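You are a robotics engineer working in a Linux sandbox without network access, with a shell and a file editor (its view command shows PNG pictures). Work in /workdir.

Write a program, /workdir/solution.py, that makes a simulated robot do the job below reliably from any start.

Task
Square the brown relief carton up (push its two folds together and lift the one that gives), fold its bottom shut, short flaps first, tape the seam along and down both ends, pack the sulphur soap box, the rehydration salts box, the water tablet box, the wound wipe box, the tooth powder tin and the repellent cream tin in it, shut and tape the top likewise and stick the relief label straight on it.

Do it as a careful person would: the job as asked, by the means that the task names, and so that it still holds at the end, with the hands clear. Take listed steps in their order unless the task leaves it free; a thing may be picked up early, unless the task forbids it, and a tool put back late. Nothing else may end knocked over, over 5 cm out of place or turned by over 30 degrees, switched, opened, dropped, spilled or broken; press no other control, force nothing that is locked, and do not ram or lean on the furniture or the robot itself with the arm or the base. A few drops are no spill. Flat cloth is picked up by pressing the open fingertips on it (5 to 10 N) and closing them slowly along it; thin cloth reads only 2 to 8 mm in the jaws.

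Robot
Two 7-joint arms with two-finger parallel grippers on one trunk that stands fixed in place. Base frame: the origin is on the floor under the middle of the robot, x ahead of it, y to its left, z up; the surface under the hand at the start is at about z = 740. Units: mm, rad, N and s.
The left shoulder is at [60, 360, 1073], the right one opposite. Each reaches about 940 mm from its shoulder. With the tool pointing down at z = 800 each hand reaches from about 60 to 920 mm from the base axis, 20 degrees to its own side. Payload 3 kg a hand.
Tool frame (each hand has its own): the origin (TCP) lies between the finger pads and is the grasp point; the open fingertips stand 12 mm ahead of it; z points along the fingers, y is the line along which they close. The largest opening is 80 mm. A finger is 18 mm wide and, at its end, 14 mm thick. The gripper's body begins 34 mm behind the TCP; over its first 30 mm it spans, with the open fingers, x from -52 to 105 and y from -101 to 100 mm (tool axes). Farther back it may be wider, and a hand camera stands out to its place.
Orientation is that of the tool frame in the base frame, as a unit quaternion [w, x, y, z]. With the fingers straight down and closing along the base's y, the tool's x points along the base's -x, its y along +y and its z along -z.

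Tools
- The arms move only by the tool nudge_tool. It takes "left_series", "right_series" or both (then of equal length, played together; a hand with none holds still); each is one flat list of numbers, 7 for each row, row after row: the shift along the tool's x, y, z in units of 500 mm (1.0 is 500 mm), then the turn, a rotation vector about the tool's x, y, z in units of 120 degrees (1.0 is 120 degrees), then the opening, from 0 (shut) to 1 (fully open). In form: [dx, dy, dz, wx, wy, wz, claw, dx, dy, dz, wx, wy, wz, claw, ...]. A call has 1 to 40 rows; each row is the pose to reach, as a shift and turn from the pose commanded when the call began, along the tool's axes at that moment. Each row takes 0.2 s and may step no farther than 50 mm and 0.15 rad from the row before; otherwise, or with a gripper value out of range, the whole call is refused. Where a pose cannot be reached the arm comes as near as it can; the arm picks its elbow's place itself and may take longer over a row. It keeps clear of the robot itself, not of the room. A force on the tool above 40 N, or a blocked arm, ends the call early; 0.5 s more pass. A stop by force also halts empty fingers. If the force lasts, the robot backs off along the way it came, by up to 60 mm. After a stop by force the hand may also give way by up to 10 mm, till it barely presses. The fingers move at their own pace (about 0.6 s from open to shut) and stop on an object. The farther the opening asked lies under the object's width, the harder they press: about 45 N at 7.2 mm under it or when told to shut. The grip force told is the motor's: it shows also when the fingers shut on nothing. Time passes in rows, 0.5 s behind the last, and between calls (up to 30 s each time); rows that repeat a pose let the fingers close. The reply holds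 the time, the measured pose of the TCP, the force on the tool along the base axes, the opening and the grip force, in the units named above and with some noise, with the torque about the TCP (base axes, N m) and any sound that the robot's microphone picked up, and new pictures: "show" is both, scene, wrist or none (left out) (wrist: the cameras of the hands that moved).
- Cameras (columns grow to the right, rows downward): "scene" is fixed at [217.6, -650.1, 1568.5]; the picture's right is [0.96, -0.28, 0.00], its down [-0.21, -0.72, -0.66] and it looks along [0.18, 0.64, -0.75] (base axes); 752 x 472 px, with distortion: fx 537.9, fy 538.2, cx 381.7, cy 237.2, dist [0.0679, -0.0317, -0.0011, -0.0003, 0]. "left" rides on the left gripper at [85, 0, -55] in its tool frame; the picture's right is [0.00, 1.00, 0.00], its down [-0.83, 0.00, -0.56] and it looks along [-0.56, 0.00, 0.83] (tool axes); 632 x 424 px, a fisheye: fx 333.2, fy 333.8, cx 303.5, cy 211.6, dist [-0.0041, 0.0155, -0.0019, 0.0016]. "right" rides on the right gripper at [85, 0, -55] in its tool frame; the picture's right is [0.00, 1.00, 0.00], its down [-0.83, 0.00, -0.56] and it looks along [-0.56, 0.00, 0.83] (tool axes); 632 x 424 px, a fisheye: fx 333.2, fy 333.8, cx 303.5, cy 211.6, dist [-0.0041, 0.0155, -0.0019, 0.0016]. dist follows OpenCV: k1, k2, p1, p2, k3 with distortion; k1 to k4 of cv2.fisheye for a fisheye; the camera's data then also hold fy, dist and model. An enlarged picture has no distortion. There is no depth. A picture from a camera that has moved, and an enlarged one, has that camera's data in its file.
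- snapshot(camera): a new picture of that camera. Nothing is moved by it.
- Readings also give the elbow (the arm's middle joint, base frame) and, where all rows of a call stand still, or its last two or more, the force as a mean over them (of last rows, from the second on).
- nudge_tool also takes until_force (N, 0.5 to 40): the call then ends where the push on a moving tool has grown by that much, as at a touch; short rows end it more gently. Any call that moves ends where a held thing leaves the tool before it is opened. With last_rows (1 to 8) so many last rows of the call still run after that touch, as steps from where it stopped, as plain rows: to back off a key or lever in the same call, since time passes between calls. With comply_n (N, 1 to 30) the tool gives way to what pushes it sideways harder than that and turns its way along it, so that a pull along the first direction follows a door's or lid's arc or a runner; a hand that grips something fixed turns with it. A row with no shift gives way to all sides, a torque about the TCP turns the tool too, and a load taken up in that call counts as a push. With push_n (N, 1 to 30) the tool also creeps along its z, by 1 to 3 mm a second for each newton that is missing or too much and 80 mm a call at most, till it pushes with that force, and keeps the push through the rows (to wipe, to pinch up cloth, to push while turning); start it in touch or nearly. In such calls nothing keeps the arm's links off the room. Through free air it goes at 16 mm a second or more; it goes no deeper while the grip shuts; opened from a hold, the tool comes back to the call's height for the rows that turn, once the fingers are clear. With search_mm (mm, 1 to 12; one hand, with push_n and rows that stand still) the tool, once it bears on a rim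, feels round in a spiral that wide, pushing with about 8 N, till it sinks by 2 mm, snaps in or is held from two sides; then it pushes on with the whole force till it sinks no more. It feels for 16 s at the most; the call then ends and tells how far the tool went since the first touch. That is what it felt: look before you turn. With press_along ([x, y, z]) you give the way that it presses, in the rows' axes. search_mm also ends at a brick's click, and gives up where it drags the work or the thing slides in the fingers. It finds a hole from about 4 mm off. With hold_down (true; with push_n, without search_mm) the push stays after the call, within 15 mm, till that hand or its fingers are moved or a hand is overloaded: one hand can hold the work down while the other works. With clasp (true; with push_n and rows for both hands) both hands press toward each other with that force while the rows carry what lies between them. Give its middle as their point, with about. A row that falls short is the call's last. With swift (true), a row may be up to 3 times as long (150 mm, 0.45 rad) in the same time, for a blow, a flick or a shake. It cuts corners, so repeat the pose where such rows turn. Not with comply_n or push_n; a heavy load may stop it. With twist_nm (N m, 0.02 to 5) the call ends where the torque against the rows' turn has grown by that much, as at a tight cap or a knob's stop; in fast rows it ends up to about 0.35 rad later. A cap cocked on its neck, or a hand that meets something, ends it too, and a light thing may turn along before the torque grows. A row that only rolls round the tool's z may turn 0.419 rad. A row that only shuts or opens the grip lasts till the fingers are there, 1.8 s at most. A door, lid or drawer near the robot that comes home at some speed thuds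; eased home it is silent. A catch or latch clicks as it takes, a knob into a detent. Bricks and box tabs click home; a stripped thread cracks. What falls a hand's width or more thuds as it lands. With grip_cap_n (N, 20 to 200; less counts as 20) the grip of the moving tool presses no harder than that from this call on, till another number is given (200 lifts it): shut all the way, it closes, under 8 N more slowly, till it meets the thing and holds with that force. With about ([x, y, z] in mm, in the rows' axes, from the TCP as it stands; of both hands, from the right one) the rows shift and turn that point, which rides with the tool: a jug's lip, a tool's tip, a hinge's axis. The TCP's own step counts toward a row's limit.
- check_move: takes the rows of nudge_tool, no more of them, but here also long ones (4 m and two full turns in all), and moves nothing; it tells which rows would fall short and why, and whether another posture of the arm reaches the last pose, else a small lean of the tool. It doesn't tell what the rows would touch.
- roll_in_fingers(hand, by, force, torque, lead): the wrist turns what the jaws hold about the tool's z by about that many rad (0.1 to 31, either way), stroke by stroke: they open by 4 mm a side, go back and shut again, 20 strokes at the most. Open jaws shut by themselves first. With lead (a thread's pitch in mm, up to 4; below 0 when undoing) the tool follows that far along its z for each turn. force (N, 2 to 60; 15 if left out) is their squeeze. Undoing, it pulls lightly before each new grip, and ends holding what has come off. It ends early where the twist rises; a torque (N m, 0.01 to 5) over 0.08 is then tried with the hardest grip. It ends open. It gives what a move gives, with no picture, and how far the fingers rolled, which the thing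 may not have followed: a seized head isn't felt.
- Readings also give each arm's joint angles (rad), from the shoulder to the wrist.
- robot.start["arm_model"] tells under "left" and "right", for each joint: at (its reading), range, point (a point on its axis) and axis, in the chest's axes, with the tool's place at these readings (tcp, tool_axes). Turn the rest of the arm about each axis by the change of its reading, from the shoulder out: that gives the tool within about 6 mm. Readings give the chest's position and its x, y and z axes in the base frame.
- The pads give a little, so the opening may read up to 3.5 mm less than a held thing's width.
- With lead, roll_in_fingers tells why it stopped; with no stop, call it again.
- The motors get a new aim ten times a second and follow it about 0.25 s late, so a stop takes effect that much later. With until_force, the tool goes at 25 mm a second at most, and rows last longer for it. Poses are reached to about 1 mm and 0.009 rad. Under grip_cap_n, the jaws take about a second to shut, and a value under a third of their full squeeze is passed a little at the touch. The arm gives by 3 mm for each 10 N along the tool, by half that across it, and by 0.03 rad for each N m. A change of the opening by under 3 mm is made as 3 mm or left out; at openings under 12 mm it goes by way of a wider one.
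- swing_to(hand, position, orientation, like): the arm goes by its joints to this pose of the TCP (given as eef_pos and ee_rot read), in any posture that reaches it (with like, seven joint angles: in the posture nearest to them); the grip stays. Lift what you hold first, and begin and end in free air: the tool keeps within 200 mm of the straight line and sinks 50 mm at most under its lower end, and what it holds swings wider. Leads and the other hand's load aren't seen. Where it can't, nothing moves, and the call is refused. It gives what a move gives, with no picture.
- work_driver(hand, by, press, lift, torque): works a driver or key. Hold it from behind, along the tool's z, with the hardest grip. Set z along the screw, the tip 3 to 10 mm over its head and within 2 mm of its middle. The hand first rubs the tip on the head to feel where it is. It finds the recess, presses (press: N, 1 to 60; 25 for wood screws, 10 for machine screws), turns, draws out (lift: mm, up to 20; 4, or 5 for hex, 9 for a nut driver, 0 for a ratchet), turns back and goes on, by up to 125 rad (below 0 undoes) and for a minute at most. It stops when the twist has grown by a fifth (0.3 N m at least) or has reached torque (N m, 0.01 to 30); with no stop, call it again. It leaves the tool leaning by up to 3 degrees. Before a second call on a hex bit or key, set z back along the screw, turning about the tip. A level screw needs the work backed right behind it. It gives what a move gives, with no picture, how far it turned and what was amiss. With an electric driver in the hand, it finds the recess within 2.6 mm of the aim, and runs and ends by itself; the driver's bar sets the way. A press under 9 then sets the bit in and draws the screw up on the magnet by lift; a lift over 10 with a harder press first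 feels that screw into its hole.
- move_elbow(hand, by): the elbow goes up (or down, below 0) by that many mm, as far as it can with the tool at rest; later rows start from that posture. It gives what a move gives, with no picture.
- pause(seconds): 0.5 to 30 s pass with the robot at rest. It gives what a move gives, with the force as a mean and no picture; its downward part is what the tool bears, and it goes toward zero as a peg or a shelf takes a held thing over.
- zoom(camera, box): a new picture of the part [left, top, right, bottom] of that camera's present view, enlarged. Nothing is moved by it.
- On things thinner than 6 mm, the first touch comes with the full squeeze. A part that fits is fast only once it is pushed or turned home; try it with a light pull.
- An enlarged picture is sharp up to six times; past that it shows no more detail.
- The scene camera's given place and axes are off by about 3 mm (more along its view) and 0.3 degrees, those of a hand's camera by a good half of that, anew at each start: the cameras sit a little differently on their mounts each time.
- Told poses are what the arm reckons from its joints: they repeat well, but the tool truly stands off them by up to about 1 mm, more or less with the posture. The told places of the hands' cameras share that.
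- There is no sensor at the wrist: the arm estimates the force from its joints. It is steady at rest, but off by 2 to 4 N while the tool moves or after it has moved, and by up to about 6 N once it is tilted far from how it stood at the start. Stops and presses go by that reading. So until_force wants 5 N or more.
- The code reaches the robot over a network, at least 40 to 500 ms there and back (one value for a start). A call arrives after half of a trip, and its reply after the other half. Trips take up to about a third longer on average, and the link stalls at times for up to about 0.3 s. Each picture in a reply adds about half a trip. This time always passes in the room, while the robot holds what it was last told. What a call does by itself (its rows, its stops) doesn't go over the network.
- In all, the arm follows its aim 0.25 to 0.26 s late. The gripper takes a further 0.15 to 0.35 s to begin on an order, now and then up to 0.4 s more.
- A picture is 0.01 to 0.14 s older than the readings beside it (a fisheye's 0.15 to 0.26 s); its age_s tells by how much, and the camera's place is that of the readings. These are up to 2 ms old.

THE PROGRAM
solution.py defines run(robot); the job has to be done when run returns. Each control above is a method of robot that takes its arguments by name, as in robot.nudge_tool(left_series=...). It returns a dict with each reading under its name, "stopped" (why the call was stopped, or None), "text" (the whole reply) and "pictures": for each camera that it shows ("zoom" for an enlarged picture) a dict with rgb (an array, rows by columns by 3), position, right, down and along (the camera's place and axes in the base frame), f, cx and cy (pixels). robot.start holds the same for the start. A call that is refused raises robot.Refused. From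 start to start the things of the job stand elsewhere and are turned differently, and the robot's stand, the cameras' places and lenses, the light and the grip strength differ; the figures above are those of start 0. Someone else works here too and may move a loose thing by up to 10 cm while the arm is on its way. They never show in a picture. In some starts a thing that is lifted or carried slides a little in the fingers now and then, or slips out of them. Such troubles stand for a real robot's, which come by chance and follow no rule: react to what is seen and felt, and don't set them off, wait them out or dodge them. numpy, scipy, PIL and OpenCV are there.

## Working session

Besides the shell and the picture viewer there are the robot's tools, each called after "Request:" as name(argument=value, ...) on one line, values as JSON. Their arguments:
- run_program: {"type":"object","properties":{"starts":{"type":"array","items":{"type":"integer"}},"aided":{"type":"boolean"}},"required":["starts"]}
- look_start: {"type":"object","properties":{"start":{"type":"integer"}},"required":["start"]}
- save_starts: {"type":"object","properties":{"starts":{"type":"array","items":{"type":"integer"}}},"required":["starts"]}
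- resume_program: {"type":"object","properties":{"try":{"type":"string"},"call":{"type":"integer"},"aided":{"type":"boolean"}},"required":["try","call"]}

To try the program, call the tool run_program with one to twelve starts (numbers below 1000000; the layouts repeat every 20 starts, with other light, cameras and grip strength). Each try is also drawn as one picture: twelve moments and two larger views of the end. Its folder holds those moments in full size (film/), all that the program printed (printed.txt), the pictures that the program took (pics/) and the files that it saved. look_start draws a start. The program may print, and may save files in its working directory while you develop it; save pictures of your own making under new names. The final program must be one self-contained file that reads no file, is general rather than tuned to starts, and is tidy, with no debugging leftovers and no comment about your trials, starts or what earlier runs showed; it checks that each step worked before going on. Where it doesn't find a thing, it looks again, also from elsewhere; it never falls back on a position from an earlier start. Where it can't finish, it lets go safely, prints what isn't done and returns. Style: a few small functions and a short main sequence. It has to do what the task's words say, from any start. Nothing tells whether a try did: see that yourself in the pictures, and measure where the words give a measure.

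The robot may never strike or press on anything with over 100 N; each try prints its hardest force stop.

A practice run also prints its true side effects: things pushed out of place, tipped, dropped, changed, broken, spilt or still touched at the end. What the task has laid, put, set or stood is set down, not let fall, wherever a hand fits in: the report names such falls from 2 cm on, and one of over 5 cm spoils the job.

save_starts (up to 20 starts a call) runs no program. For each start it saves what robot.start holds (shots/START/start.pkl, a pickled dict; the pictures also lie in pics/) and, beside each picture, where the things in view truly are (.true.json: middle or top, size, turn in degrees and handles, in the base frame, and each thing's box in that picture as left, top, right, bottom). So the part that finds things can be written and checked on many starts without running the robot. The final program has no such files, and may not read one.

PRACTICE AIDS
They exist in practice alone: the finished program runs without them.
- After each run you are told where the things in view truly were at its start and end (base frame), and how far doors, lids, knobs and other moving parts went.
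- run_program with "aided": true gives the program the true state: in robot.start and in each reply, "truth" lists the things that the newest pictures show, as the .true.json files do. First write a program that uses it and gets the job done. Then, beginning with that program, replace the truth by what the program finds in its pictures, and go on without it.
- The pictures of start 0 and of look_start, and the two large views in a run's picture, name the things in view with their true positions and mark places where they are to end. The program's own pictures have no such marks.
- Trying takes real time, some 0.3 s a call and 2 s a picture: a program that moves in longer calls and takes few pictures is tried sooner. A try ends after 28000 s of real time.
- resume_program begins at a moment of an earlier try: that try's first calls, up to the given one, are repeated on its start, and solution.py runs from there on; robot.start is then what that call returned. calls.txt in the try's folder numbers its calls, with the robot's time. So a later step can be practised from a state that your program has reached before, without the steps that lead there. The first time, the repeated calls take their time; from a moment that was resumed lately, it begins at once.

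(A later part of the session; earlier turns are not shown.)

```bash
cd /workdir; cat p/f_pack.py p/z_dev.py; cat src/full.py mk.sh res.sh final.sh H.sh G.sh off.py; ls
```

```text
# ---------------------------------------------------------------- packing

DEPTH = 14.0                    # how far the fingertips reach down a thing's sides
COLUMN = Place(*SHOULDER["left"], 0), (200, 200, 400)


def rest(arms, hand):
    arms.travel(hand, (vec(450, 540 * SIDE[hand], 1100), down(0), 80), ANY)


def hand_for(place):
    return "left" if reach("left", place.o) > 330 else "right"


def grasps(size, plain):
    """Ways to hold a thing, in its own frame. A plain one is upright, central and across its width."""
    is_round = size[0] == size[1]
    for turn in range(0, 360, 15 if is_round else 180 if plain else 90):
        along, across = size[:2] if turn % 180 == 0 else size[1::-1]
        shifts = (0,) if plain or is_round else (0, -along / 4, along / 4)
        leans = [(0, 0)] if plain else product((0, -12, 12, -25, 25), (0, -14, 14))
        for shift, (pitch, roll) in product(shifts, leans):
            if across < 73:
                yield (vec(shift * cos(turn), shift * sin(turn), size[2] - DEPTH + abs(roll) / 7),
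                       rot(Z, turn) @ rot(Y, pitch) @ rot(X, roll) @ down(0), min(80, across + 20))


def ease(hand, pose, blocks):
    """The room round a hand, less a little for a twisted wrist and for leaning."""
    points, turn = hand_points(pose), abs(twist(hand, pose))
    free = min(room(points, blocks + [COLUMN]), room(wrist_points(hand, pose), blocks),
               4 * (points[:, 2].min() - TABLE), 16)
    wrist = pose[0] - 250 * pose[1][:, 2]
    cramped = turn > 150 or not 325 < reach(hand, wrist) < 790 or min(reach(h, wrist) for h in SIDE) < 190
    return free - 99 * cramped - turn / 60 - 8 * abs(pose[1][2, 1]) - abs(pose[1][2, 0])


def best_grasp(place, size, blocks, plain, failed=()):
    """The ease of the best grasp, and that grasp; poses like those that have failed come last."""
    def worth(pose):
        return ease(hand_for(place), pose, blocks) - 8 * sum(gap(pose, other) < 30 for other in failed)

    return max(((worth(place.tips(*grasp)), grasp) for grasp in grasps(size, plain)), key=lambda option: option[0])


def choose_grasp(place, size, blocks, failed):
    """A plain grasp where there is room for one, else the roomiest; and whether it is plain."""
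    (free, plain), (most, other) = (best_grasp(place, size, blocks, plain, failed) for plain in (True, False))
    return (plain, True) if free > min(4, most - 2) else (other, False)


def take_over(arms, hand):
    """Sends the other hand out of the way."""
    for other, _ in HANDS:
        if other != hand and abs(arms.aim[other][0][1]) < 520:
            rest(arms, other)
    return hand


def relocate(arms, bench, name, *places):
    """Looks all round for one of the goods that is not where it was."""
    for place in (*places, bench.goods[name][0], bench.spot, bench.label.moved(-60, 200)):
        pics = list(survey(arms, take_over(arms, hand_for(place)), place))
        found = find_stray(pics, lambda p: bench.holds(p) & near(place, 330)(p) & (p[..., 1] > bench.spot.o[1] - 230),
                           *GOODS[name])
        if found:
            bench.goods[name] = found
            return
    raise Trouble(f"the {name} is nowhere to be seen")


def grab(arms, bench, name, obstacles):
    """Looks for one of the goods and grips it; gives the hand, the grasp and whether that is plain."""
    blocks = bench.blocks(name) + obstacles
    for _ in range(6):
        was, size = bench.goods[name]
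        hand = take_over(arms, hand_for(was))
        grasp, plain = choose_grasp(was, size, blocks, bench.failed)
        arms.travel(hand, lifted(was.tips(*grasp), 90))
        found = find_good(arms.look(hand), near(was, 60), GOODS[name][0], size, was.z)
        if not found or not near(was, 20)(found[0].o):
            relocate(arms, bench, name)
            continue
        turn = 0 if size[0] == size[1] else wrap(found[0].yaw - was.yaw, 180)
        place = Place(*found[0].o[:2], was.yaw + turn, was.z)
        bench.goods[name], pose = (place, size), place.tips(*grasp)
        if room(hand_points(pose), blocks) < min(3, room(hand_points(was.tips(*grasp)), blocks) - 1):
            continue
        bench.failed.append(pose)
        arms.go(**{hand: [lifted(pose, 90), lifted(pose, DEPTH + 12)]})
        if not arms.go(**{hand: pose}, step=5, until_force=10) and arms.grip(hand, 20) > size[1] - 6:
            bench.failed.clear()
            return hand, grasp, plain
        arms.open(hand, pose[2])
    raise Trouble(f"the {name} could not be picked up")


def put_down(arms, hand, pose, above):
    """Carries the held thing over a pose, lowers it till it touches and lets go."""
    arms.travel(hand, lifted((*pose[:2], 0), above))
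    arms.go(**{hand: lifted((*pose[:2], 0), -4)}, step=3, until_force=6)
    arms.open(hand, pose[2])
    arms.go(**{hand: arms.raised(hand, 240)}, slack=80)


def free_place(bench, name, hand, grasp, blocks):
    """A place nearby where a thing can be set down as it is held and then gripped plainly."""
    def worth(to):
        free = min(ease(hand, to.tips(*grasp), blocks), room(good_shape(size)(to)[0], blocks + [COLUMN]),
                   best_grasp(to, size, blocks, True)[0])
        return min(free, 12) - np.linalg.norm(to.o - place.o) / 100

    place, size = bench.goods[name]
    spots = [Place(bench.front + dx, y, yaw) for dx in range(55, 380, 30)
             for y in np.arange(bench.left - 55, bench.label.o[1] - 60, -30) for yaw in range(0, 360, 45)]
    spots = [to for to in spots if 340 < reach(hand, to.o) < 740 and room(to.o[None], blocks) > 40]
    check(spots, f"there is no room for the {name}")
    return max(spots, key=worth)


def set_aside(arms, bench, name, hand, grasp, obstacles):
    """Puts the held thing down where the hand has room."""
    to = free_place(bench, name, hand, grasp, bench.blocks(name) + obstacles)
    put_down(arms, hand, to.tips(*grasp), 25)
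    bench.goods[name] = to, bench.goods[name][1]


def recover(arms, bench, name, hand):
    """After a slip, finds where the thing has come to rest."""
    below = Place(*arms.aim[hand][0][:2], 0)
    arms.open(hand, 80)
    relocate(arms, bench, name, below)


def in_the_way(bench, name):
    place, size = bench.goods[name]
    return (near(bench.spot, 200)(place.o) or room(place.o[None], bench.taken()) < 0
            or best_grasp(place, size, open_carton(bench.spot), True)[0] < 6)


def make_room(arms, bench):
    """Moves the goods that lie too near to where the carton is going to stand."""
    for name in [*GOODS] * 3:
        if in_the_way(bench, name):
            hand, grasp, _ = grab(arms, bench, name, [])
            try:
                set_aside(arms, bench, name, hand, grasp, bench.taken())
            except Slipped:
                recover(arms, bench, name, hand)


def rests_on(corner, size, packed):
    """The height above the bench at which a thing and the fingers come to rest in the carton."""
    points = block(corner, np.linspace(-0.5, 0.5, 5) * size[0], np.linspace(-0.5, 0.5, 5) * (size[1] + 30), (0,))
    return max([FLOOR] + [place.z + h for place, (l, w, h) in packed if room(points, [(place, (l, w, 999))]) < 0])


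def stow(arms, bench, name, hand):
    """Sets the held thing down where it will lie lowest, in one of the three corners that the arm has room for."""
    box, size = bench.box, bench.goods[name][1]
    _, width, height = size
    z, row, column = min((rests_on(box.moved(45 * row, 45 * column), size, bench.packed), row, column)
                         for row, column in ((-1, SIDE[hand]), (1, -1), (1, 1)))
    lean = np.interp(z + height, (32, 36, 38, 40, 64), (16, 15, 10, 8, 3))
    at = vec(row * 45, column * (45 - (height - DEPTH) * sin(lean)), FLOOR + height - DEPTH + width / 2 * sin(lean))
    R = rot(X, column * lean) @ down(0 if row > 0 else -180)
    put_down(arms, hand, box.tips(at, R, width + 10), z - FLOOR + 30)
    corner = box.moved(45 * row, 45 * column)
    bench.goods[name] = Place(*corner.o[:2], box.yaw, z), size
    if not find_good(arms.look(hand), near(corner, 50), GOODS[name][0], size, z):
        relocate(arms, bench, name)


def next_good(bench, obstacles):
    """The boxes come before the tins, and among them the one with the most room."""
    return max([name for name in bench.goods if "box" in name] or bench.goods,
               key=lambda name: best_grasp(*bench.goods[name], bench.blocks(name) + obstacles, True)[0])


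def pack(arms, bench):
    for _ in range(24):
        if not bench.goods:
            return find_box(arms, bench, SPLAYED)
        obstacles = open_carton(bench.box)
        name = next_good(bench, obstacles)
        hand, grasp, plain = grab(arms, bench, name, obstacles)
        try:
            if plain:
                stow(arms, bench, name, hand)
            else:
                set_aside(arms, bench, name, hand, grasp, obstacles)
        except Slipped:
            recover(arms, bench, name, hand)
            find_box(arms, bench, SPLAYED)
        if room(bench.goods[name][0].o[None], [(bench.box, (2 * LONG, 2 * WIDE, RIM))]) < 0:
            bench.packed.append(bench.goods.pop(name))
    raise Trouble("the goods could not all be packed")
# ======== dev harness
import json, builtins, pickle
def log(*a):
    with open('log.txt','a') as f: f.write(' '.join(str(x) for x in a)+'\n')
def short(*a):
    log(*a)
    with open('short.txt','a') as f: f.write(' '.join(str(x) for x in a)+'\n')
SPY=[]; ARMS=[]
class Spy:
    def __init__(s,r): s.r=r; s.start=r.start; s.Refused=r.Refused; s.n=N0; s.truth={}; s.new={}; s.take(r.start); SPY.append(s)
    def take(s,o):
        s.new={t['name']:t for t in o.get('truth',[]) or []}
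        for k in('carton leaflet','label feeder'):
            if k in s.new and k in s.truth:
                d=np.subtract(s.new[k]['centre']+[s.new[k]['yaw']],s.truth[k]['centre']+[s.truth[k]['yaw']])
                if abs(d).max()>1: short('MOVED',s.n,k,d)
        s.truth.update(s.new)
    def __getattr__(s,k):
        def f(**kw):
            try: o=getattr(s.r,k)(**kw)
            except s.r.Refused as e:
                short('REFUSED',s.n+1,k,kw.get('hand'),str(e)[:200]); raise
            s.n+=1
            if o.get('pictures'): s.take(o)
            hs=[h for h in('left','right') if h+'_series' in kw or kw.get('hand')==h]
            if k in('nudge_tool','swing_to','move_elbow'):
                (short if o['stopped'] and 'as was asked' not in o['stopped'] else log)(f"{s.n}[{o['time']:.0f}]{'S' if k=='swing_to' else ''}"+''.join(f" {h[0]}{np.round(o[h+'_eef_pos']).astype(int).tolist()} F{np.round(o[h+'_force']).astype(int).tolist()}"+(f" w{o[h+'_grip_width']}" if o[h+'_grip_force']>2 else '')+(f" q{np.round(o[h+'_joint angles'],1).tolist()}" if not QUIET else '') for h in hs).replace(', ',','),(o['stopped'] or '')[8:130])
            ex=[l for l in o['text'].split('\n') if not l.startswith(('left_','right_','time','chest','left joints','right joints','stops so far','stopped in'))]
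            if ex and k not in('zoom','snapshot'): short(f'   {s.n} TEXT',str(ex)[:200])
            return o
        return f
def P(p): return f"({p.o[0]:.0f},{p.o[1]:.0f},{p.yaw:.1f})" if p else 'None'
def dump(b):
    short('edges',*np.round([b.front,b.right,b.left,b.back]),'open',P(b.opening),'park',P(b.park),'spot',P(b.spot),'worth %.0f'%b.worth(b.spot))
    json.dump(SPY[0].truth,open('truth.json','w')); pickle.dump(({**ARMS[0].squint,'gain':ARMS[0].gain},{k:(v.o[0],v.o[1],v.yaw) for k,v in vars(b).items() if isinstance(v,Place)},{k:(v.o[0],v.o[1],v.yaw) for k,(v,_) in b.goods.items()},[b.front,b.right,b.left,b.back]),open('bench.pkl','wb'))
def tr(new,*more):
    out=[]
    for n,t in new.items():
        if n=='brown relief carton' and 'carton' in more: out.append(f"C{t['centre']} y{t['yaw']} t{t['tilt']}")
        elif n.endswith('inside') and 'carton' in more: out.append(f"I{t['top']}")
        elif 'now' in t and 'carton' in more:
            if abs(t['now'])>1.5: out.append(f"{''.join(w[0] if w!='back' else 'k' for w in n[20:].split())} {t['now']:.0f}")
        elif 'now' not in t and 'carton' not in n and any(m in n for m in more): out.append(f"{t.get('centre')} y{t.get('yaw')} t{t.get('tilt')}")
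    return ' '.join(sorted(out)).replace('.0','').replace(', ',',')
def T(a,*more):
    a.robot.snapshot(camera='scene'); short('   T',tr(SPY[0].new,*more))
_fit=fit
def fit(pics,colour,shape,guesses,steps,glossy=False):
    r=_fit(pics,colour,shape,guesses,steps,glossy)
    key={'card':'carton','white':'relief label','yellow':'soap','blue':'water','orange':'salts','green':'wipe','purple':'repellent','red':'tooth' if glossy else 'gun'}[colour]
    short(f'  fit@{SPY[0].n}',key,P(r[0]),np.round(r[1]).astype(int).tolist() or '','%.2f'%r[2],*([int(r[3])] if len(steps)==4 and glossy else []),'|',tr(SPY[0].new,key))
    views,scores,solids=DBG.pop(); ims=[]
    for v in views:
        im=np.uint8(np.clip(cv2.cvtColor(cv2.merge([v.hue,v.sat,v.val]),cv2.COLOR_HSV2BGR),0,255))
        cv2.drawContours(im,cv2.findContours(v.cover(solids),cv2.RETR_LIST,cv2.CHAIN_APPROX_NONE)[0],-1,(255,0,255),1); ims.append(im)
    cv2.imwrite(f'fit_{SPY[0].n:03d}_{key.split()[-1]}.jpg',np.hstack(ims))
    return r
_ff=find_fallen
def find_fallen(pics,allowed,seam):
    g=_ff(pics,allowed,seam); views,best,area=DBG.pop()
    short(f'  fallen@{SPY[0].n}',np.round(best).astype(int).tolist(),int(area),'|',tr(SPY[0].new,'gun')); G=Place(*best); ims=[]
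    for v in views:
        im=np.uint8(np.clip(1.3*cv2.cvtColor(cv2.merge([v.hue,v.sat,v.val]),cv2.COLOR_HSV2BGR),0,255))
        for m in gun_parts(G,v): cv2.drawContours(im,cv2.findContours(np.uint8(m),cv2.RETR_LIST,cv2.CHAIN_APPROX_NONE)[0],-1,(255,0,255),1)
        ims.append(im)
    cv2.imwrite(f'fallen_{SPY[0].n:03d}.jpg',np.hstack(ims)); return g
def traced(name):
    f=globals()[name]
    def g(*a,**k):
        short(f'> {name} @{SPY[0].n}',*[x for x in a if isinstance(x,str)]); return f(*a,**k)
    globals()[name]=g
for _n in 'take_gun recover_gun drag_gun turn_gun stroke grab set_aside stow relocate take_label lay_label'.split():
    if _n in globals(): traced(_n)
def INHAND(a,n):
    a.go(show="wrist",right=STILL); p=a.picture("right"); pickle.dump((a.now['pictures']['right'],a.pose('right'),a.squint['right'],a.gain['right'],SPY[0].new.get('red tape gun')),open(f'in_{SPY[0].n:03d}{n}.pkl','wb'))
def REP(a,box): log('     rep',(a.force('right')@box.R).round(1),a.width('right'),a.now['right_grip_force'])
def peek(a,cam,box):
    return a.robot.zoom(camera=cam,box=box)['pictures']['zoom']
def RETRY(e):
    import traceback; short('RETRY',SPY[0].n,e,[f.name+':%d'%f.lineno for f in traceback.extract_tb(e.__traceback__) if f.name not in('g','run','main','go','both','check','attempt')])
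def steps(a,b,first=0,last=99):
    for name,f in STEPS[first:last]:
        short(f'>> {name} @{SPY[0].n}'); attempt(a,b,f)
    log('DONE')
def run(robot):
    a=Arms(Spy(robot)); ARMS.append(a)
    for h,_ in HANDS:
        a.aim[h]=(*a.pose(h),0 if a.now[h+'_grip_force']>5 else min(80,a.width(h)))
    try: main(a)
    except Trouble as e:
        import traceback; short('TROUBLE',SPY[0].n,e,[f.name+':%d'%f.lineno for f in traceback.extract_tb(e.__traceback__) if f.name not in('g','run','main','go','both')]); robot.snapshot(camera='scene')
    except Exception as e:
        import traceback; short(traceback.format_exc()[-500:]); robot.snapshot(camera='scene')

def restore(a,run):
    sq,pl,goods,e=pickle.load(open(run,'rb')) if isinstance(run,str) else pickle.loads(run)
    a.gain=sq.pop('gain',a.gain); a.squint=sq; b=Bench.__new__(Bench)
    for k,v in pl.items(): setattr(b,k,Place(*v))
    b.gun_home=b.gun; b.tube=b.box=b.crease=b.flaps=None; b.packed=[]; b.failed=[]; b.goods={k:(Place(*v),GOODS[k][1]) for k,v in goods.items()}; b.front,b.right,b.left,b.back=e
    b.feeder=[(b.label.moved(28), (120, 118, 76)), (b.label, (110, 91, 76))]
    return b
def CK(a,**ways):
    rows=a.rows({h:w if isinstance(w,list) else [w] for h,w in ways.items()},40)[:40]
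    o=a.robot.r.check_move(**{h+'_series':a.series(h,rows) for h in ways})
    return f'{len(rows)} rows: '+' '.join(o['text'].split('\n'))[:170]
def J(a): short('  J',*[np.round(a.now[h+'_joint angles'],2).tolist() for h,_ in HANDS],a.now['left_elbow'],a.now['right_elbow'])
def tails(pics,box,top):
    ims=[]
    for pic,s in zip(pics,(1,-1)):
        pts=box.points(np.array([[(s*LONG,y,top-z) for y in np.arange(-80,80,.5)] for z in np.arange(-10,100,.5)]))
        im=np.uint8(np.clip(1.6*cv2.cvtColor(cv2.merge(sample(pic,pts)),cv2.COLOR_HSV2BGR),0,255))
        for z in (0,50): im[2*z+20,:30]=255
        ims.append(im)
    for pic in pics:
        pts=box.points(np.array([[(x,y,top) for x in np.arange(-120,120,.75)] for y in np.arange(-82.5,82.5,.75)]))
        ims.append(np.uint8(np.clip(1.3*cv2.cvtColor(cv2.merge(sample(pic,pts)),cv2.COLOR_HSV2BGR),0,255)))
    def red(im): h,s,v=cv2.split(cv2.cvtColor(np.float32(im),cv2.COLOR_BGR2HSV)); return s*(1-wrap(h)/60)
    out=[]
    for im in ims[:2]:
        r=red(im); c=r[:,135:185].mean(1)-r[:,np.r_[60:90,230:260]].mean(1); d=c[60:210]; g=d[:-6]-d[6:]; out.append(round((g.argmax()+63)/2-13))
    for im,sl in ((ims[2],slice(220,290)),(ims[3],slice(30,100))):
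        r=red(im)[:,sl].mean(1); k=np.convolve(r,np.ones(64),'same'); out.append(round((k[60:160].argmax().item()+60)*.75-82.5-.4,1))
    short('  tails,centre',out)
    cv2.imwrite(f'tape_{SPY[0].n:03d}.jpg',np.hstack(ims))
_ts=tape_seen
def tape_seen(pics,box,top):
    tails(pics,box,top); r=_ts(pics,box,top); short('  tape',np.round(r,2)); return r
def ZS(a,p,name,half=60):
    pic=a.robot.r.snapshot(camera='scene')['pictures']['scene']
    c=np.array([pic['right'],pic['down'],pic['along']])@(p-pic['position']); u,v=c[:2]/c[2]*pic['f']+[pic['cx'],pic['cy']]
    z=a.robot.r.zoom(camera='scene',box=[int(u-half),int(max(0,v-half*.75)),int(u+half),int(max(0,v-half*.75)+half*1.5)])['pictures']['zoom']; a.robot.n+=2
    cv2.imwrite(f'z_{name}.jpg',z['rgb'][...,::-1])
def LW(a,*tag):
    a.robot.snapshot(camera='scene'); t=SPY[0].new; w=[v['now'] for n,v in t.items() if n.endswith(('left wall','right wall'))]+[180-v['now'] for n,v in t.items() if n.endswith('back wall')]
    c=t.get('brown relief carton',{})
    short(*tag,'F',a.force('left').round()[1:],a.force('right').round()[1:],'z',round(a.pose('left')[0][2]-740,1),round(a.pose('right')[0][2]-740,1),'wall',w[:1],'tilt',c.get('tilt'),c.get('centre'))
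def main(a):
    b=Bench(a); dump(b); steps(a,b)
#!/bin/bash
# mk.sh N0 : dev build
cd /workdir; (cat p/[a-y]_*.py; echo; echo "N0=${1:-0}; QUIET=${2:-0}"; cat p/z_dev.py src/e.py) > solution.py; python3 -m py_compile solution.py
#!/bin/bash
# res.sh RUN N0 [QUIET] : dev build with the bench of RUN; src/e.py uses B(a)
cd /workdir; (cat p/[a-y]_*.py; echo; echo "N0=${2:-0}; QUIET=${3:-0}"; python3 -c "
import glob;print('BENCHPK=',repr(open(glob.glob('/workdir/runs/$1*/bench.pkl')[0],'rb').read()))"; echo "def B(a): return restore(a,BENCHPK)"; cat p/z_dev.py src/e.py) > solution.py; python3 -m py_compile solution.py
#!/bin/bash
# final.sh : the self-contained program, without the dev hooks
cd /workdir; cat p/[a-y]_*.py | grep -vE '^\s*(DBG|short\(|REP\(|RETRY\()' > solution.py; python3 -m py_compile solution.py; cp solution.py final_last.py
grep -nE 'DBG|short\(|REP\(|RETRY|truth|open\(.*\.(txt|pkl|json)' solution.py; wc -l solution.py
#!/bin/bash
# H.sh RUN : what went amiss in each start
for d in /workdir/runs/$1_*; do echo "## $(basename $d) done=$(grep -c DONE $d/log.txt) $(grep -h 'tails' $d/short.txt | cut -c15- | tr '\n' ' ')"; grep -E "MOVED|TROUBLE|RETRY|REFUSED|left the|thud|limit|out of reach|leant|Error|Traceback" $d/short.txt | sed -E 's/ q\[[^]]*\]//g; s/out of reach, approached as far as the arm can//; s/; the commanded.*one//' | tail -n ${2:-8} | cut -c1-190; done
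#!/bin/bash
# G.sh RUN [pattern] [tail]: key lines of each start
n=${1:-$(ls /workdir/runs | tail -1 | cut -c1-3)}
for d in /workdir/runs/${n}_*; do echo "## $(basename $d) $(grep -c DONE $d/log.txt)"; grep -E "${2:-TROUBLE|RETRY|left the|fallen|tails|  z |crack|thud|stopped|Error|limit|out of reach}" $d/short.txt | tail -n ${3:-14} | cut -c1-230; done
"""offline: the program's code plus loaders for a run's pictures"""
import glob,json,pickle,time,sys
exec(''.join(open(f).read() for f in sorted(glob.glob('/workdir/p/[a-y]_*.py'))))
def short(*a): print(*a)
from PIL import Image
def load(run,name):
    d=glob.glob(f'/workdir/runs/{run}*')[0]; 
    return loadf(f'{d}/pics/{name}.png',d)
def loadf(f,d):
    pic=json.load(open(f[:-4]+'.json')); pic['rgb']=np.array(Image.open(f).convert('RGB')); h=f[:-4].split('_')[-1]
    sq=pickle.load(open(d+'/bench.pkl','rb'))[0]
    axes=np.array([pic["right"], pic["down"], pic["along"]]); pic['position']=np.array(pic['position'])
    return dict(pic, axes=Rotation.from_rotvec(sq[h]).as_matrix().T @ axes, opening=80,rgb=cv2.GaussianBlur(np.float32(pic["rgb"] * sq['gain'][h]), (0, 0), 0.7))
def overlay(views,solids,k=1.4):
    ims=[]
    for v in views:
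        im=np.uint8(np.clip(k*cv2.cvtColor(cv2.merge([v.hue,v.sat,v.val]),cv2.COLOR_HSV2BGR),0,255))
        for s in solids: cv2.drawContours(im,cv2.findContours(v.cover([s]),cv2.RETR_LIST,cv2.CHAIN_APPROX_NONE)[0],-1,(255,0,255),1)
        ims.append(im)
    return np.hstack(ims)
CASES=[('106_start7',(175,179,183),(700,-220)),('106_start7',(304,308,312),(640,-350)),('100_start5',(86,90,95),(560,-600)),('100_start7',(172,176,180),(330,-790)),('100_start10',(391,396,400),(700,-290))]
import os
def last3(run,n):
    d=glob.glob(f'/workdir/runs/{run}*')[0]; return sorted(glob.glob(d+'/pics/*_right.png'))
def loadu(d,name):
    """a picture of an unaided run: gain and squint from its own first pictures"""
    h=name.split('_')[-1]
    def raw(n):
        pic=json.load(open(f'{d}/pics/{n}.json')); rgb=np.array(Image.open(f'{d}/pics/{n}.png').convert('RGB'))
        pic['position']=np.array(pic['position']); return dict(pic,axes=np.array([pic["right"], pic["down"], pic["along"]]),opening=80,rgb=np.float32(rgb))
    f=sorted(glob.glob(f'{d}/pics/*_{h}.png'))[1].split('/')[-1][:-4]
    g=colour_gain(raw(f),vec(430,160 if h=='left' else -490,TABLE)); p=raw(name)
    return dict(p,rgb=cv2.GaussianBlur(np.float32(p['rgb']*g),(0,0),.7))
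G.sh
H.sh
L.sh
S.sh
__pycache__
crop.py
cstat.py
devlib.py
e1.py
e2.py
e3.py
e4.py
ed.py
fake.py
final.sh
final_137.py
final_last.py
gunfit.py
kin.py
kin2.py
lay.py
map20.py
mk.sh
mont.py
off.py
p
p_bak1
p_bak2
p_bak3
p_bak4
p_bak5
p_bak6
p_bak7
p_bak8
p_bak9
p_old
pics
res.sh
runs
shots
solution.py
src
start0
t.py
t1.py
t5.py
t_cams.py
t_clip.py
t_col.py
t_cut.py
t_find.py
t_fit.py
t_flip.py
t_g2.py
t_g3.py
t_g4.py
t_gain.py
t_gc.py
t_gf.py
t_grasp.py
t_in.py
t_in2.py
t_lab.py
t_leaf.py
t_match.py
t_mov.py
t_ring.py
t_spot.py
t_spot2.py
t_wall.py
t_wb.py
tl.py
unused.py
v
vlib.py
```

```bash
cd /workdir; grep -n "" runs/151_start41/short.txt | sed -n '1,200p' | grep -vE "fit@.*(soap|water|salts|wipe|tooth|repellent)" | tail -70 | cut -c1-220
```

```text
131:   350 TEXT ['hardest press of base, trunk or arm so far: 37 N']
132:   351 TEXT ['hardest press of base, trunk or arm so far: 37 N']
133:   352 TEXT ['hardest press of base, trunk or arm so far: 37 N']
134:  fit@352 carton (458,-258,34.4) [2, 96, 98, 99, 89] 0.83 | C[404,-178,881] y-146 t90 I[458,-258,921] fbf 90 kbf 90 kw 90 lbf 90 rbf 90 rw 90
135:> take_gun @352
136:   353 TEXT ['hardest press of base, trunk or arm so far: 37 N']
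137:   354 TEXT ['hardest press of base, trunk or arm so far: 37 N']
138:   355 TEXT ['hardest press of base, trunk or arm so far: 37 N']
139:   356 TEXT ['hardest press of base, trunk or arm so far: 37 N']
140:  fit@356 gun (537,-581,-32.4)  0.95 | 
141:   357 TEXT ['hardest press of base, trunk or arm so far: 37 N']
142:   358 TEXT ['hardest press of base, trunk or arm so far: 37 N']
143:   359 TEXT ['hardest press of base, trunk or arm so far: 37 N']
144:   360 TEXT ['hardest press of base, trunk or arm so far: 37 N']
145:  fit@360 gun (536,-580,-32.1)  0.87 | [535,-583,769] y-32 t0
146:   361 TEXT ['hardest press of base, trunk or arm so far: 37 N']
147:362[848] r[492,-576,803] F[0,2,2] q[-0.4,0.4,-0.0,2.6,0.3,-0.2,-0.1] in row 5 (right hand): the arm was blocked (forearm on something outside); the commanded pose is now the measured one
148:   362 TEXT ['the right forearm leant on something, up to 41 N', 'hardest press of base, trunk or arm so far: 37 N']
149:RETRY 362 stopped in row 5 (right hand): the arm was blocked (forearm on something outside); the commanded pose is now the measured one ['tape_shut:1240', 'use_gun:1117', 'take_gun:1015', 'touched:218']
150:   363 TEXT ['the right forearm leant on something, up to 16 N', 'hardest press of base, trunk or arm so far: 37 N']
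151:   364 TEXT ['the right forearm leant on something, up to 15 N', 'hardest press of base, trunk or arm so far: 37 N']
152:   365 TEXT ['hardest press of base, trunk or arm so far: 37 N']
153:   366 TEXT ['hardest press of base, trunk or arm so far: 37 N']
154:   367 TEXT ['hardest press of base, trunk or arm so far: 37 N']
155:   368 TEXT ['hardest press of base, trunk or arm so far: 37 N']
156:   369 TEXT ['hardest press of base, trunk or arm so far: 37 N']
157:   370 TEXT ['hardest press of base, trunk or arm so far: 37 N']
158:   371 TEXT ['hardest press of base, trunk or arm so far: 37 N']
159:   372 TEXT ['hardest press of base, trunk or arm so far: 37 N']
160:   373 TEXT ['hardest press of base, trunk or arm so far: 37 N']
161:   374 TEXT ['hardest press of base, trunk or arm so far: 37 N']
162:   375 TEXT ['hardest press of base, trunk or arm so far: 37 N']
163:  fit@375 carton (458,-256,35.5) [1, 108, 65, 109, 102] 0.94 | C[403,-175,881] y-146 t90 fbf 54 kbf 54 kw 90 lbf 90 lw 90 rbf 89 rw 90
164:   376 TEXT ['hardest press of base, trunk or arm so far: 37 N']
165:   377 TEXT ['hardest press of base, trunk or arm so far: 37 N']
166:   378 TEXT ['hardest press of base, trunk or arm so far: 37 N']
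167:   379 TEXT ['hardest press of base, trunk or arm so far: 37 N']
168:   380 TEXT ['hardest press of base, trunk or arm so far: 37 N']
169:   381 TEXT ['hardest press of base, trunk or arm so far: 37 N']
170:   382 TEXT ['hardest press of base, trunk or arm so far: 37 N']
171:   383 TEXT ['hardest press of base, trunk or arm so far: 37 N']
172:   384 TEXT ['hardest press of base, trunk or arm so far: 37 N']
173:   385 TEXT ['hardest press of base, trunk or arm so far: 37 N']
174:   386 TEXT ['hardest press of base, trunk or arm so far: 37 N']
175:   387 TEXT ['hardest press of base, trunk or arm so far: 37 N']
176:  fit@387 carton (457,-257,34.9) [1, 97, 98, 98, 97] 0.83 | C[404,-177,881] y-146 t90 I[458,-257,921] fbf 90 kbf 90 kw 90 lbf 90 rbf 90 rw 90
177:> take_gun @387
178:   388 TEXT ['hardest press of base, trunk or arm so far: 37 N']
179:   389 TEXT ['hardest press of base, trunk or arm so far: 37 N']
180:   390 TEXT ['hardest press of base, trunk or arm so far: 37 N']
181:   391 TEXT ['hardest press of base, trunk or arm so far: 37 N']
182:  fit@391 gun (538,-581,-32.3)  0.95 | 
183:   392 TEXT ['hardest press of base, trunk or arm so far: 37 N']
184:   393 TEXT ['hardest press of base, trunk or arm so far: 37 N']
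185:   394 TEXT ['hardest press of base, trunk or arm so far: 37 N']
186:   395 TEXT ['hardest press of base, trunk or arm so far: 37 N']
187:  fit@395 gun (538,-582,-32.3)  0.87 | [535,-583,769] y-32 t0
188:   396 TEXT ['hardest press of base, trunk or arm so far: 37 N']
189:397[914] r[493,-576,802] F[0,0,0] q[-0.4,0.4,0.0,2.6,0.4,-0.2,-0.2] in row 6 (right hand): the arm was blocked (forearm on something outside); the commanded pose is now the measured one
190:   397 TEXT ['the right forearm leant on something, up to 42 N', 'hardest press of base, trunk or arm so far: 37 N']
191:RETRY 397 stopped in row 6 (right hand): the arm was blocked (forearm on something outside); the commanded pose is now the measured one ['tape_shut:1240', 'use_gun:1117', 'take_gun:1015', 'touched:218']
192:   398 TEXT ['the right forearm leant on something, up to 14 N', 'hardest press of base, trunk or arm so far: 37 N']
193:   399 TEXT ['the right forearm leant on something, up to 12 N', 'hardest press of base, trunk or arm so far: 37 N']
194:   400 TEXT ['hardest press of base, trunk or arm so far: 37 N']
195:   401 TEXT ['hardest press of base, trunk or arm so far: 37 N']
196:   402 TEXT ['hardest press of base, trunk or arm so far: 37 N']
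197:   403 TEXT ['hardest press of base, trunk or arm so far: 37 N']
198:   404 TEXT ['hardest press of base, trunk or arm so far: 37 N']
199:   405 TEXT ['hardest press of base, trunk or arm so far: 37 N']
200:   406 TEXT ['hardest press of base, trunk or arm so far: 37 N']
```

```bash
cd /workdir; cat src/e.py; cat runs/154_start235/short.txt | cut -c1-200; sed -n '/^16[0-9]\[/,/^215\[/p' runs/151_start235/log.txt | sed -E 's/ q\[[^]]*\]//g' | cut -c1-160 | head -90
```

```text
def main(a):
    b=B(a); box=Place(463,-280,34.2).moved(0,5); top=UPTURNED+3; out=0; wind=11.4; b.gun=Place(519,-822,0.1)
    a.held['right']=21.9
    def S(n):
        p=a.robot.snapshot(camera='right')['pictures']['right']; cv2.imwrite(f'z_{n}.png',p['rgb'][...,::-1]); short(n,tr(SPY[0].new,'gun'),a.pose('right')[0].round())
    def move(*way, step=6): a.go(right=[roller_at(box, out, x, top + z, *rest) for x, z, *rest in way], step=step)
    S('0')
    a.go(right=gun_grip(b.gun, 45), step=10); S('1')
    a.go(right=gun_grip(inland(b, b.gun), 45), step=30, slack=ANY); S('2')
    a.go(right=a.raised("right", 260)); S('3')
    a.swing("right", roller_at(box, 0, -30, top + 70, 0, y=-190), [-.8, .7, .6, 1.3, .6, 2.1, 1]); S('4')
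    move((100, 50, 0, 0, -60), (138, 30, 0), (138, -48, 0), step=30); S('5')
    move((126, -48, 0), *[(126, z, 0, wind) for z in (-48, -48, -10, -10)]); S('6')
    out = 0.35 * wind
    move((124, -10, 0), (124, 2, 0), (119, 12, 0), (110, 17, 0), (99, 16, 2), (95, 13, 3)); S('7')
0 [516,-825,769] y0 t0 [ 474. -842.  770.]
1 [513,-824,783] y0 t6 [ 474. -841.  814.]
2 [513,-609,784] y0 t7 [ 474. -626.  816.]
3 [509,-610,963] y0 t15 [ 473. -627. 1000.]
4 [563,-393,1146] y126 t101 [ 569. -432. 1184.]
5 [598,-145,1025] y132 t95 [ 600. -179. 1065.]
6 [592,-150,1063] y130 t102 [ 592. -186. 1103.]
7 [563,-183,1087] y-41 t80 [ 557. -209. 1132.]
160[405] r[455,-758,1047] F[-1,0,-3] 
161[407]S r[474,-842,1010] F[0,2,-2] 
162[409] r[474,-842,840] F[0,1,-2] 
163[410] r[474,-842,840] F[0,1,-2] 
  fit@163 gun (520,-823,0.2)  0.88 | [517,-825,769] y0 t0
164[411] r[474,-841,815] F[2,0,-4] 
165[414] r[474,-842,770] F[-1,-1,-2] 
166[416] r[474,-842,770] F[0,0,0] w21.9 
167[417] r[473,-842,815] F[0,1,-6] w21.9 
168[420] r[473,-627,816] F[0,0,-4] w21.6 
> stroke @168
169[421] r[472,-628,1001] F[-1,1,-7] w21.9 
170[425]S r[569,-431,1184] F[-4,-1,-6] w21.9 
171[428] r[601,-180,1066] F[-5,0,-7] w21.6 
172[432] r[592,-186,1104] F[-3,-1,-6] w23.1 
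     rep [-3.4  0.9 -6. ] 23.1 22.4
173[435] r[557,-209,1133] F[-5,0,-5] w21.9 
     rep [-3.8  2.7 -5.2] 21.9 23.1
174[438] r[521,-234,1132] F[-4,0,6] w21.9 
   174 TEXT ['heard: rip, rip']
     rep [-3.9  2.2  5.9] 21.9 22.8
175[440] l[336,-153,1035] F[2,-2,-2] 
176[443] r[430,-296,1132] F[-3,-2,4] w21.9 
   176 TEXT ['heard: rip, rip']
     rep [-3.   0.1  3.8] 21.9 23.4
177[446] l[506,-201,975] F[1,1,0] 
178[447] l[506,-201,943] F[2,0,-1] 
179[450] l[507,-203,943] F[2,1,13] 
180[452] r[393,-320,1131] F[-2,0,2] w21.9 
   180 TEXT ['heard: rip']
     rep [-1.7  1.2  2.5] 21.9 22.8
  z 3.8 11.4 22.8
181[455] r[248,-417,1062] F[-5,0,-4] w21.9 
182[458] r[231,-429,1035] F[-7,-4,-6] w21.9 
     rep [-7.7  0.8 -5.7] 21.9 23.6
183[459] r[232,-428,1035] F[-6,0,-2] w0.0 in row 4 (right hand): the held thing left the tool; the commanded pose is now the measured one
   183 TEXT ['heard: snap']
184[461] r[232,-428,1035] F[-6,0,-1] 
   184 TEXT ['heard: thud']
> recover_gun @184
185[462] l[507,-203,1004] F[1,-1,-2] 
186[465]S l[450,540,1100] F[2,1,-1] 
187[466] l[450,539,1100] F[2,1,-1] 
188[467] r[232,-428,1035] F[-6,-1,-2] 
189[469]S r[257,-438,1059] F[-3,1,-3] 
190[471] r[258,-438,1059] F[-3,0,-4] 
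191[472] r[258,-438,1059] F[-3,0,-4] 
192[473] r[258,-438,1059] F[-3,0,-4] 
193[475]S r[213,-370,1104] F[-1,0,-2] 
194[476] r[213,-371,1105] F[-2,0,-2] 
195[476] r[213,-371,1105] F[-1,0,-2] 
196[477] r[213,-371,1105] F[-2,0,-2] 
197[481]S r[163,-458,1152] F[-1,1,-3] 
198[482] r[162,-459,1151] F[-1,2,-2] 
199[482] r[162,-459,1151] F[-1,2,-2] 
  fallen@199 [810, -24, 180, 51, -32, 216] 0 | 
200[493] r[162,-459,1151] F[-1,2,-2] 
201[496]S r[501,-692,1048] F[0,-1,-2] 
202[497] r[501,-692,1049] F[1,0,-3] 
203[498] r[501,-692,1048] F[0,0,-3] 
204[499] r[501,-692,1048] F[1,0,-3] 
205[501]S r[563,-622,1089] F[-2,1,-2] 
206[502] r[563,-622,1089] F[-2,0,-2] 
207[503] r[563,-622,1089] F[-2,0,-2] 
208[504] r[563,-622,1089] F[-2,0,-2] 
209[507]S r[426,-764,1132] F[0,1,-3] 
210[508] r[426,-764,1134] F[1,0,-3] 
211[509] r[426,-764,1133] F[1,0,-3] 
  fallen@211 [-262, -1034, 36, 220, 0, 0] 0 | 
212[517] r[426,-764,1133] F[0,0,-3] 
213[520]S r[464,-275,1060] F[-1,0,-2] 
214[521] r[464,-277,1060] F[-2,0,-2] 
215[522] r[464,-277,1060] F[-2,0,-2] 
```

```bash
cd /workdir; for d in runs/1[2-5]*_*; do grep -H "^  z " $d/short.txt 2>/dev/null; done | sed 's#runs/##; s#/short.txt##' | awk '{print $NF, $(NF-1), $(NF-2), $1}' | sort -n | awk '$1<29' | column -c 200
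```

```text
bash: column: command not found
```

```bash
cd /workdir; grep -E "left the tool" runs/1[0-5]*_*/short.txt | sed -E 's/ q\[[^]]*\]//g; s#runs/##; s#/short.txt##; s/in row.*//' | cut -c1-110 | column -c 220; sed -n '/^24[0-9]\[/,/^30[0-9]\[/p' runs/151_start41/log.txt | grep -v "hardest press" | sed -E 's/ q\[[^]]*\]//g' | cut -c1-140 | head -50
```

```text
240[608]S r[337,-620,1147] F[1,0,0] 
241[609] r[336,-619,1147] F[0,0,0] 
242[610] r[336,-619,1147] F[1,0,0] 
  fallen@242 [571, -595, 327, 27, 2, 0] 12184 | 
243[623] r[336,-619,1147] F[1,0,0] 
244[626]S r[519,-571,1055] F[0,0,0] 
245[626] r[519,-571,1055] F[1,1,0] 
246[627] r[520,-571,1055] F[1,1,0] 
247[628] r[520,-571,1055] F[1,1,0] 
248[630]S r[543,-493,1094] F[1,0,-1] 
249[631] r[542,-493,1094] F[0,0,-1] 
250[632] r[543,-493,1094] F[0,0,-1] 
251[633] r[543,-493,1094] F[0,0,-1] 
252[637]S r[452,-639,1140] F[0,1,0] 
253[638] r[451,-639,1139] F[0,1,0] 
254[638] r[451,-639,1139] F[0,1,0] 
  fallen@254 [571, -595, 327, 26, 1, -1] 11911 | [535,-583,769] y-32 t0
255[652] r[451,-639,1139] F[0,1,0] 
256[656] l[576,-42,1168] F[1,1,2] r[332,-471,1168] F[1,0,0] 
257[658] l[575,-43,1168] F[1,2,2] r[332,-471,1168] F[2,0,0] 
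  fit@257 carton (458,-257,34.0) [1, 54, 121, 55, 118] 0.97 | C[403,-177,881] y-146 t90 fbf 54 kbf 54 kw 90 lbf 90 lw 90 rbf 89 rw 90
  tails,centre [54, 88, -37.9, 36.4]
  tape [0.   0.02 0.  ]
RETRY 257 the tape does not lie as it should ['tape_shut:1244']
258[659] l[575,-43,1168] F[1,2,2] 
259[660] r[332,-471,1168] F[2,0,0] 
260[661] r[332,-471,1168] F[2,0,0] 
261[664]S r[449,-540,1100] F[1,1,1] 
262[664] r[450,-540,1100] F[0,1,1] 
263[665] l[575,-43,1168] F[0,2,1] 
264[668]S l[450,540,1100] F[-1,1,2] 
265[669] l[450,540,1100] F[-1,1,2] 
266[673] l[328,-72,1226] F[0,2,1] r[458,-480,1227] F[0,0,0] 
267[674] l[328,-72,1226] F[0,2,1] 
268[676]S l[329,-73,1226] F[-1,1,1] 
269[677] l[329,-73,1228] F[-1,1,1] 
270[678] l[329,-73,1228] F[-1,1,1] r[458,-480,1227] F[1,0,0] 
  fit@270 carton (457,-256,34.9) [1, 55, 126, 55, 122] 0.95 | C[403,-177,881] y-146 t90 fbf 54 kbf 54 kw 90 lbf 90 lw 90 rbf 89 rw 90
271[681]S l[302,-152,1040] F[1,1,0] 
272[685] l[307,-159,1004] F[2,2,2] r[550,-280,1122] F[-1,-1,1] 
273[687] l[308,-160,999] F[1,2,2] r[527,-208,1031] F[1,2,1] 
274[689] r[528,-206,947] F[1,0,9] 
275[691] l[398,-290,964] F[1,1,2] 
276[692] l[399,-290,947] F[2,1,3] 
277[694] l[399,-291,943] F[3,3,14] 
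278[696] r[604,-301,1090] F[1,1,1] 
279[700] r[422,-214,1184] F[1,0,0] 
280[701] r[422,-214,1184] F[1,0,0] 
281[703] r[456,-481,1228] F[0,2,1] 
282[704] r[456,-481,1228] F[0,1,1] bash: column: command not found
```

```bash
cd /workdir; for d in runs/1[2-5]*_*; do grep -H "^  z " $d/short.txt 2>/dev/null; done | sed 's#runs/##; s#/short.txt:##' | awk '{print $NF, $(NF-1), $(NF-2), $1}' | sort -n | awk '$1<29' | paste - - - -; grep -E "left the tool" runs/1[0-5]*_*/short.txt | sed -E 's/ q\[[^]]*\]//g; s#runs/##; s#/short.txt##; s/in row.*//' | grep " r\[" | cut -c1-90 | paste - -
```

```text
20.5 12.4 4.2 126_start12	20.6 12.4 2.9 120_start12	20.7 12.4 2.3 126_start12	21.0 12.4 2.6 121_start12
21.0 12.4 2.6 123_start12	21.0 12.4 3.4 124_start12	21.3 12.4 2.6 122_start12	21.8 11.8 1.8 125_start19
22.1 11.9 3.5 125_start19	22.5 11.4 3.5 125_start14	22.6 11.4 1.3 125_start14	22.8 11.4 3.8 151_start235
22.9 11.6 2.8 143_start44	23.0 10.8 1.5 143_start58	23.1 11.4 3.9 143_start58	23.4 11.2 1.3 143_start44
23.6 11.0 2.7 143_start49	23.9 10.6 0.7 130_start30	24.5 10.9 0.6 130_start30	24.6 10.3 -0.6 151_start250
24.7 10.4 1.8 143_start57	24.7 10.5 1.2 143_start57	24.8 10.4 2.1 134_start39	25.0 10.5 0.9 151_start250
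25.0 10.9 0.8 143_start49	25.3 10.5 3.5 134_start39	25.6 10.0 1.6 136_start38	26.1 9.7 2.7 126_start1
26.1 9.7 3.1 136_start38	27.1 9.6 0.6 143_start55	27.2 9.6 2.3 143_start55	27.6 9.7 0.7 126_start1
28.0 9.2 2.8 134_start36	28.1 9.2 -0.6 134_start25	28.1 9.3 1.5 134_start25	28.5 9.3 1.9 134_start36
28.8 8.9 0.5 125_start17	28.9 9.0 -0.1 125_start17		
100_start10:336[839] r[543,-508,1060] F[1,2,1] w0.0 	100_start5:61[107] r[538,-591,860] F[0,0,1] w0.0 
100_start7:121[334]S r[399,-646,1026] F[0,2,-1] w0.0 (right hand): the held thing left the	112_start5:164[415] r[528,-604,1001] F[0,-1,0] w0.0 
112_start6:129[366] r[472,-745,868] F[-2,1,0] w0.0 	113_start19:66[109] r[575,-747,795] F[-2,0,0] w0.0 
125_start19:78[123] r[576,-608,800] F[-1,0,0] w0.0 	126_start0:41[88] r[374,-596,796] F[0,-1,2] w0.0 
126_start0:225[603] r[369,-594,1000] F[0,-1,2] w0.0 	126_start2:158[438] r[519,-526,1048] F[0,0,-4] w0.0 
126_start9:375[964]S r[579,-587,982] F[3,0,-1] w0.0 (right hand): the held thing left the 	130_start26:108[321] r[474,-774,1000] F[-1,1,-1] w0.0 
130_start26:265[663] r[472,-769,815] F[-1,0,0] w0.0 	134_start28:131[367] r[376,-802,1000] F[-2,2,1] w0.0 
134_start28:239[604]S r[507,-666,997] F[2,2,0] w0.0 (right hand): the held thing left the 	134_start28:295[724] r[433,-711,816] F[-1,1,1] w0.0 
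136_start37:326[868]S r[486,-675,986] F[3,4,-2] w0.0 (right hand): the held thing left the	136_start38:110[316]S r[658,-606,989] F[3,1,0] w0.0 (right hand): the held thing left the 
136_start40:156[418] r[376,-593,815] F[0,1,3] w0.0 	143_start44:303[818]S r[552,-497,989] F[-1,0,-1] w0.0 (right hand): the held thing left th
151_start235:183[459] r[232,-428,1035] F[-6,0,-2] w0.0 	151_start241:183[452] r[371,-610,1001] F[-1,-1,1] w0.0 
151_start243:351[1030] r[374,-594,1000] F[-2,0,-1] w0.0 	151_start250:346[870]S r[501,-554,993] F[3,1,-3] w0.0 (right hand): the held thing left th
151_start41:116[329]S r[538,-475,1042] F[1,0,-2] w0.0 (right hand): the held thing left th	152_start235:188[460] r[231,-429,1036] F[-5,-2,-2] w0.0 
153_start235:192[466] r[232,-430,1032] F[-6,-1,-2] w0.0 	
```

```bash
cd /workdir; for r in 143_start58 126_start12; do echo == $r; n=$(grep -n "> stroke" runs/$r/log.txt | head -1 | cut -d: -f1); sed -n "$((n-14)),$((n+42))p" runs/$r/log.txt | sed -E 's/ q\[[^]]*\]//g' | cut -c1-140; done
```

```text
== 143_start58
100[309]S r[540,-648,1047] F[0,0,0] 
101[310] r[541,-649,1047] F[0,0,0] 
102[311] r[541,-649,1046] F[0,-1,0] 
  fit@102 gun (618,-695,0.3)  0.96 | 
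103[312] r[541,-649,1046] F[0,0,0] 
104[314]S r[573,-715,1011] F[0,1,0] 
105[316] r[574,-716,840] F[0,0,0] 
106[317] r[574,-716,840] F[0,1,1] 
  fit@106 gun (620,-695,0.4)  0.88 | [618,-698,769] y0 t0
107[318] r[573,-714,816] F[0,1,1] 
108[321] r[573,-715,770] F[-1,1,0] 
109[324] r[573,-715,770] F[2,0,4] w22.1 
110[326] r[573,-714,814] F[0,1,-3] w22.1 
111[328] r[573,-564,814] F[0,0,-4] w22.1 
> stroke @111
112[331] r[573,-564,998] F[-2,0,-3] w22.1 
113[335]S r[660,-366,1183] F[-2,-2,-1] w21.9 
114[338] r[690,-114,1066] F[-1,-2,0] w21.9 
115[341] r[682,-121,1104] F[3,-1,-2] w25.1 
   115 TEXT ['heard: rip, rip']
     rep [ 1.4 -2.6 -1.9] 25.1 23.4
116[345] r[648,-144,1133] F[-1,-3,-1] w22.1 
     rep [-2.7 -1.8 -0.9] 22.1 22.9
117[348] r[611,-170,1131] F[-1,-3,2] w22.1 
   117 TEXT ['heard: rip, rip, rip']
     rep [-2.4 -1.7  2.1] 22.1 22.9
118[350] l[425,-90,1035] F[-1,0,-1] 
119[353] r[520,-232,1131] F[-1,-3,3] w21.9 
   119 TEXT ['heard: rip, rip']
     rep [-2.5 -2.   2.7] 21.9 22.7
120[356] l[596,-138,975] F[-1,0,-2] 
121[358] l[596,-138,944] F[0,-1,2] 
122[360] l[596,-138,944] F[0,1,14] 
123[362] r[483,-256,1131] F[-2,-3,3] w21.9 
   123 TEXT ['heard: rip']
     rep [-3.1 -1.   2.9] 21.9 23.1
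  z 3.9 11.4 23.1
124[365] r[339,-354,1064] F[-2,-2,0] w22.1 
125[369] r[322,-365,1038] F[-4,-3,0] w22.1 
   125 TEXT ['heard: rip']
     rep [-5.  -0.   0.1] 22.1 22.7
126[371] r[321,-366,1003] F[-8,-6,0] w25.3 
   126 TEXT ['heard: rip']
     rep [-9.6 -0.3  0. ] 25.3 23.1
127[373] r[334,-357,1020] F[-6,-4,-1] w25.5 
     rep [-7.5 -0.  -0.6] 25.5 22.6
128[374] r[346,-349,1033] F[-7,-5,-2] w25.6 
     rep [-8.7 -0.5 -1.7] 25.6 22.8
129[375] r[356,-342,1044] F[-6,-5,-1] w25.6 
     rep [-7.5 -0.6 -0.7] 25.6 22.8
130[377] r[365,-336,1052] F[-7,-6,0] w25.6 
   130 TEXT ['heard: snap']
     rep [-9.2 -1.   0.4] 25.6 22.7
131[380] r[395,-317,1150] F[-2,-2,-1] w23.6 
132[382] l[482,-10,1057] F[-1,-1,1] 
133[384] r[583,-503,1017] F[-1,-3,0] w21.9 
134[389] r[570,-563,815] F[-2,-2,-3] w22.1 
== 126_start12
96[285] r[469,-485,1228] F[1,-1,-1] 
97[288]S r[399,-672,1059] F[2,1,-1] 
98[289] r[401,-671,1059] F[1,1,-1] 
99[290] r[401,-671,1059] F[1,1,-1] 
  fit@99 gun (420,-691,-0.5)  0.96 | 
100[291] r[401,-671,1059] F[1,1,-1] 
101[294]S r[375,-710,1010] F[0,1,-1] 
102[296] r[374,-710,840] F[0,-1,0] 
103[296] r[374,-710,840] F[0,-1,0] 
  fit@103 gun (417,-692,0.3)  0.86 | [419,-693,769] y0 t0
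104[297] r[376,-711,815] F[0,0,0] 
105[300] r[375,-710,770] F[0,-2,2] 
106[302] r[375,-710,770] F[-1,-2,1] w22.0 
107[304] r[376,-711,800] F[-2,0,-5] w22.0 
> stroke @107
108[306] r[375,-711,1000] F[1,0,-4] w22.0 
109[310]S r[576,-414,1183] F[0,1,-6] w22.0 
110[314] r[609,-164,1064] F[-2,1,-5] w22.0 
111[317] r[601,-170,1102] F[3,2,-4] w25.9 
   111 TEXT ['heard: rip']
     rep [ 3.7  0.1 -4. ] 25.9 20.7
112[321] r[565,-192,1132] F[0,2,-3] w22.0 
     rep [ 1.1  1.3 -2.8] 22.0 20.5
113[324] r[527,-217,1132] F[2,2,2] w22.0 
   113 TEXT ['heard: rip, rip']
     rep [3.1 0.3 1.5] 22.0 21.5
114[326] l[346,-132,1035] F[1,0,0] 
115[329] r[436,-278,1132] F[0,1,0] w22.0 
   115 TEXT ['heard: rip, rip']
     rep [0.7 0.5 0. ] 22.0 20.8
116[332] l[515,-183,975] F[0,0,1] 
117[333] l[515,-184,944] F[0,1,0] 
118[335] l[516,-185,943] F[-1,3,14] 
119[337] r[399,-302,1132] F[1,4,3] w22.0 
   119 TEXT ['heard: rip']
     rep [2.8 2.8 3. ] 22.0 20.5
  z 4.2 12.4 20.5
120[341] r[254,-397,1064] F[-1,0,-5] w22.0 
121[344] r[237,-409,1039] F[1,0,-4] w22.0 
     rep [ 0.4 -0.7 -3.5] 22.0 20.8
122[347] r[235,-410,1003] F[-4,-2,-3] w25.9 
   122 TEXT ['heard: rip, rip']
     rep [-4.7  1.  -3.1] 25.9 20.6
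123[348] r[248,-400,1020] F[-4,-2,-3] w26.2 
     rep [-4.5  0.5 -3. ] 26.2 20.7
124[349] r[260,-392,1033] F[-3,-1,-4] w26.4 
     rep [-3.4  0.6 -3.5] 26.4 20.3
125[350] r[271,-386,1044] F[-4,0,-4] w26.6 
     rep [-3.2  1.5 -4.3] 26.6 21.7
126[352] r[280,-380,1052] F[-4,-1,-5] w26.6 
   126 TEXT ['heard: snap']
     rep [-3.9  1.9 -4.6] 26.6 20.9
127[354] r[309,-361,1150] F[-2,0,-5] w22.6 
128[356] l[405,-54,1056] F[0,-1,0] 
129[359] r[495,-551,1019] F[1,0,-4] w22.0 
130[363] r[369,-712,793] F[-1,-2,-2] w22.0 
131[365] r[368,-712,773] F[2,-2,-1] w22.0 
```

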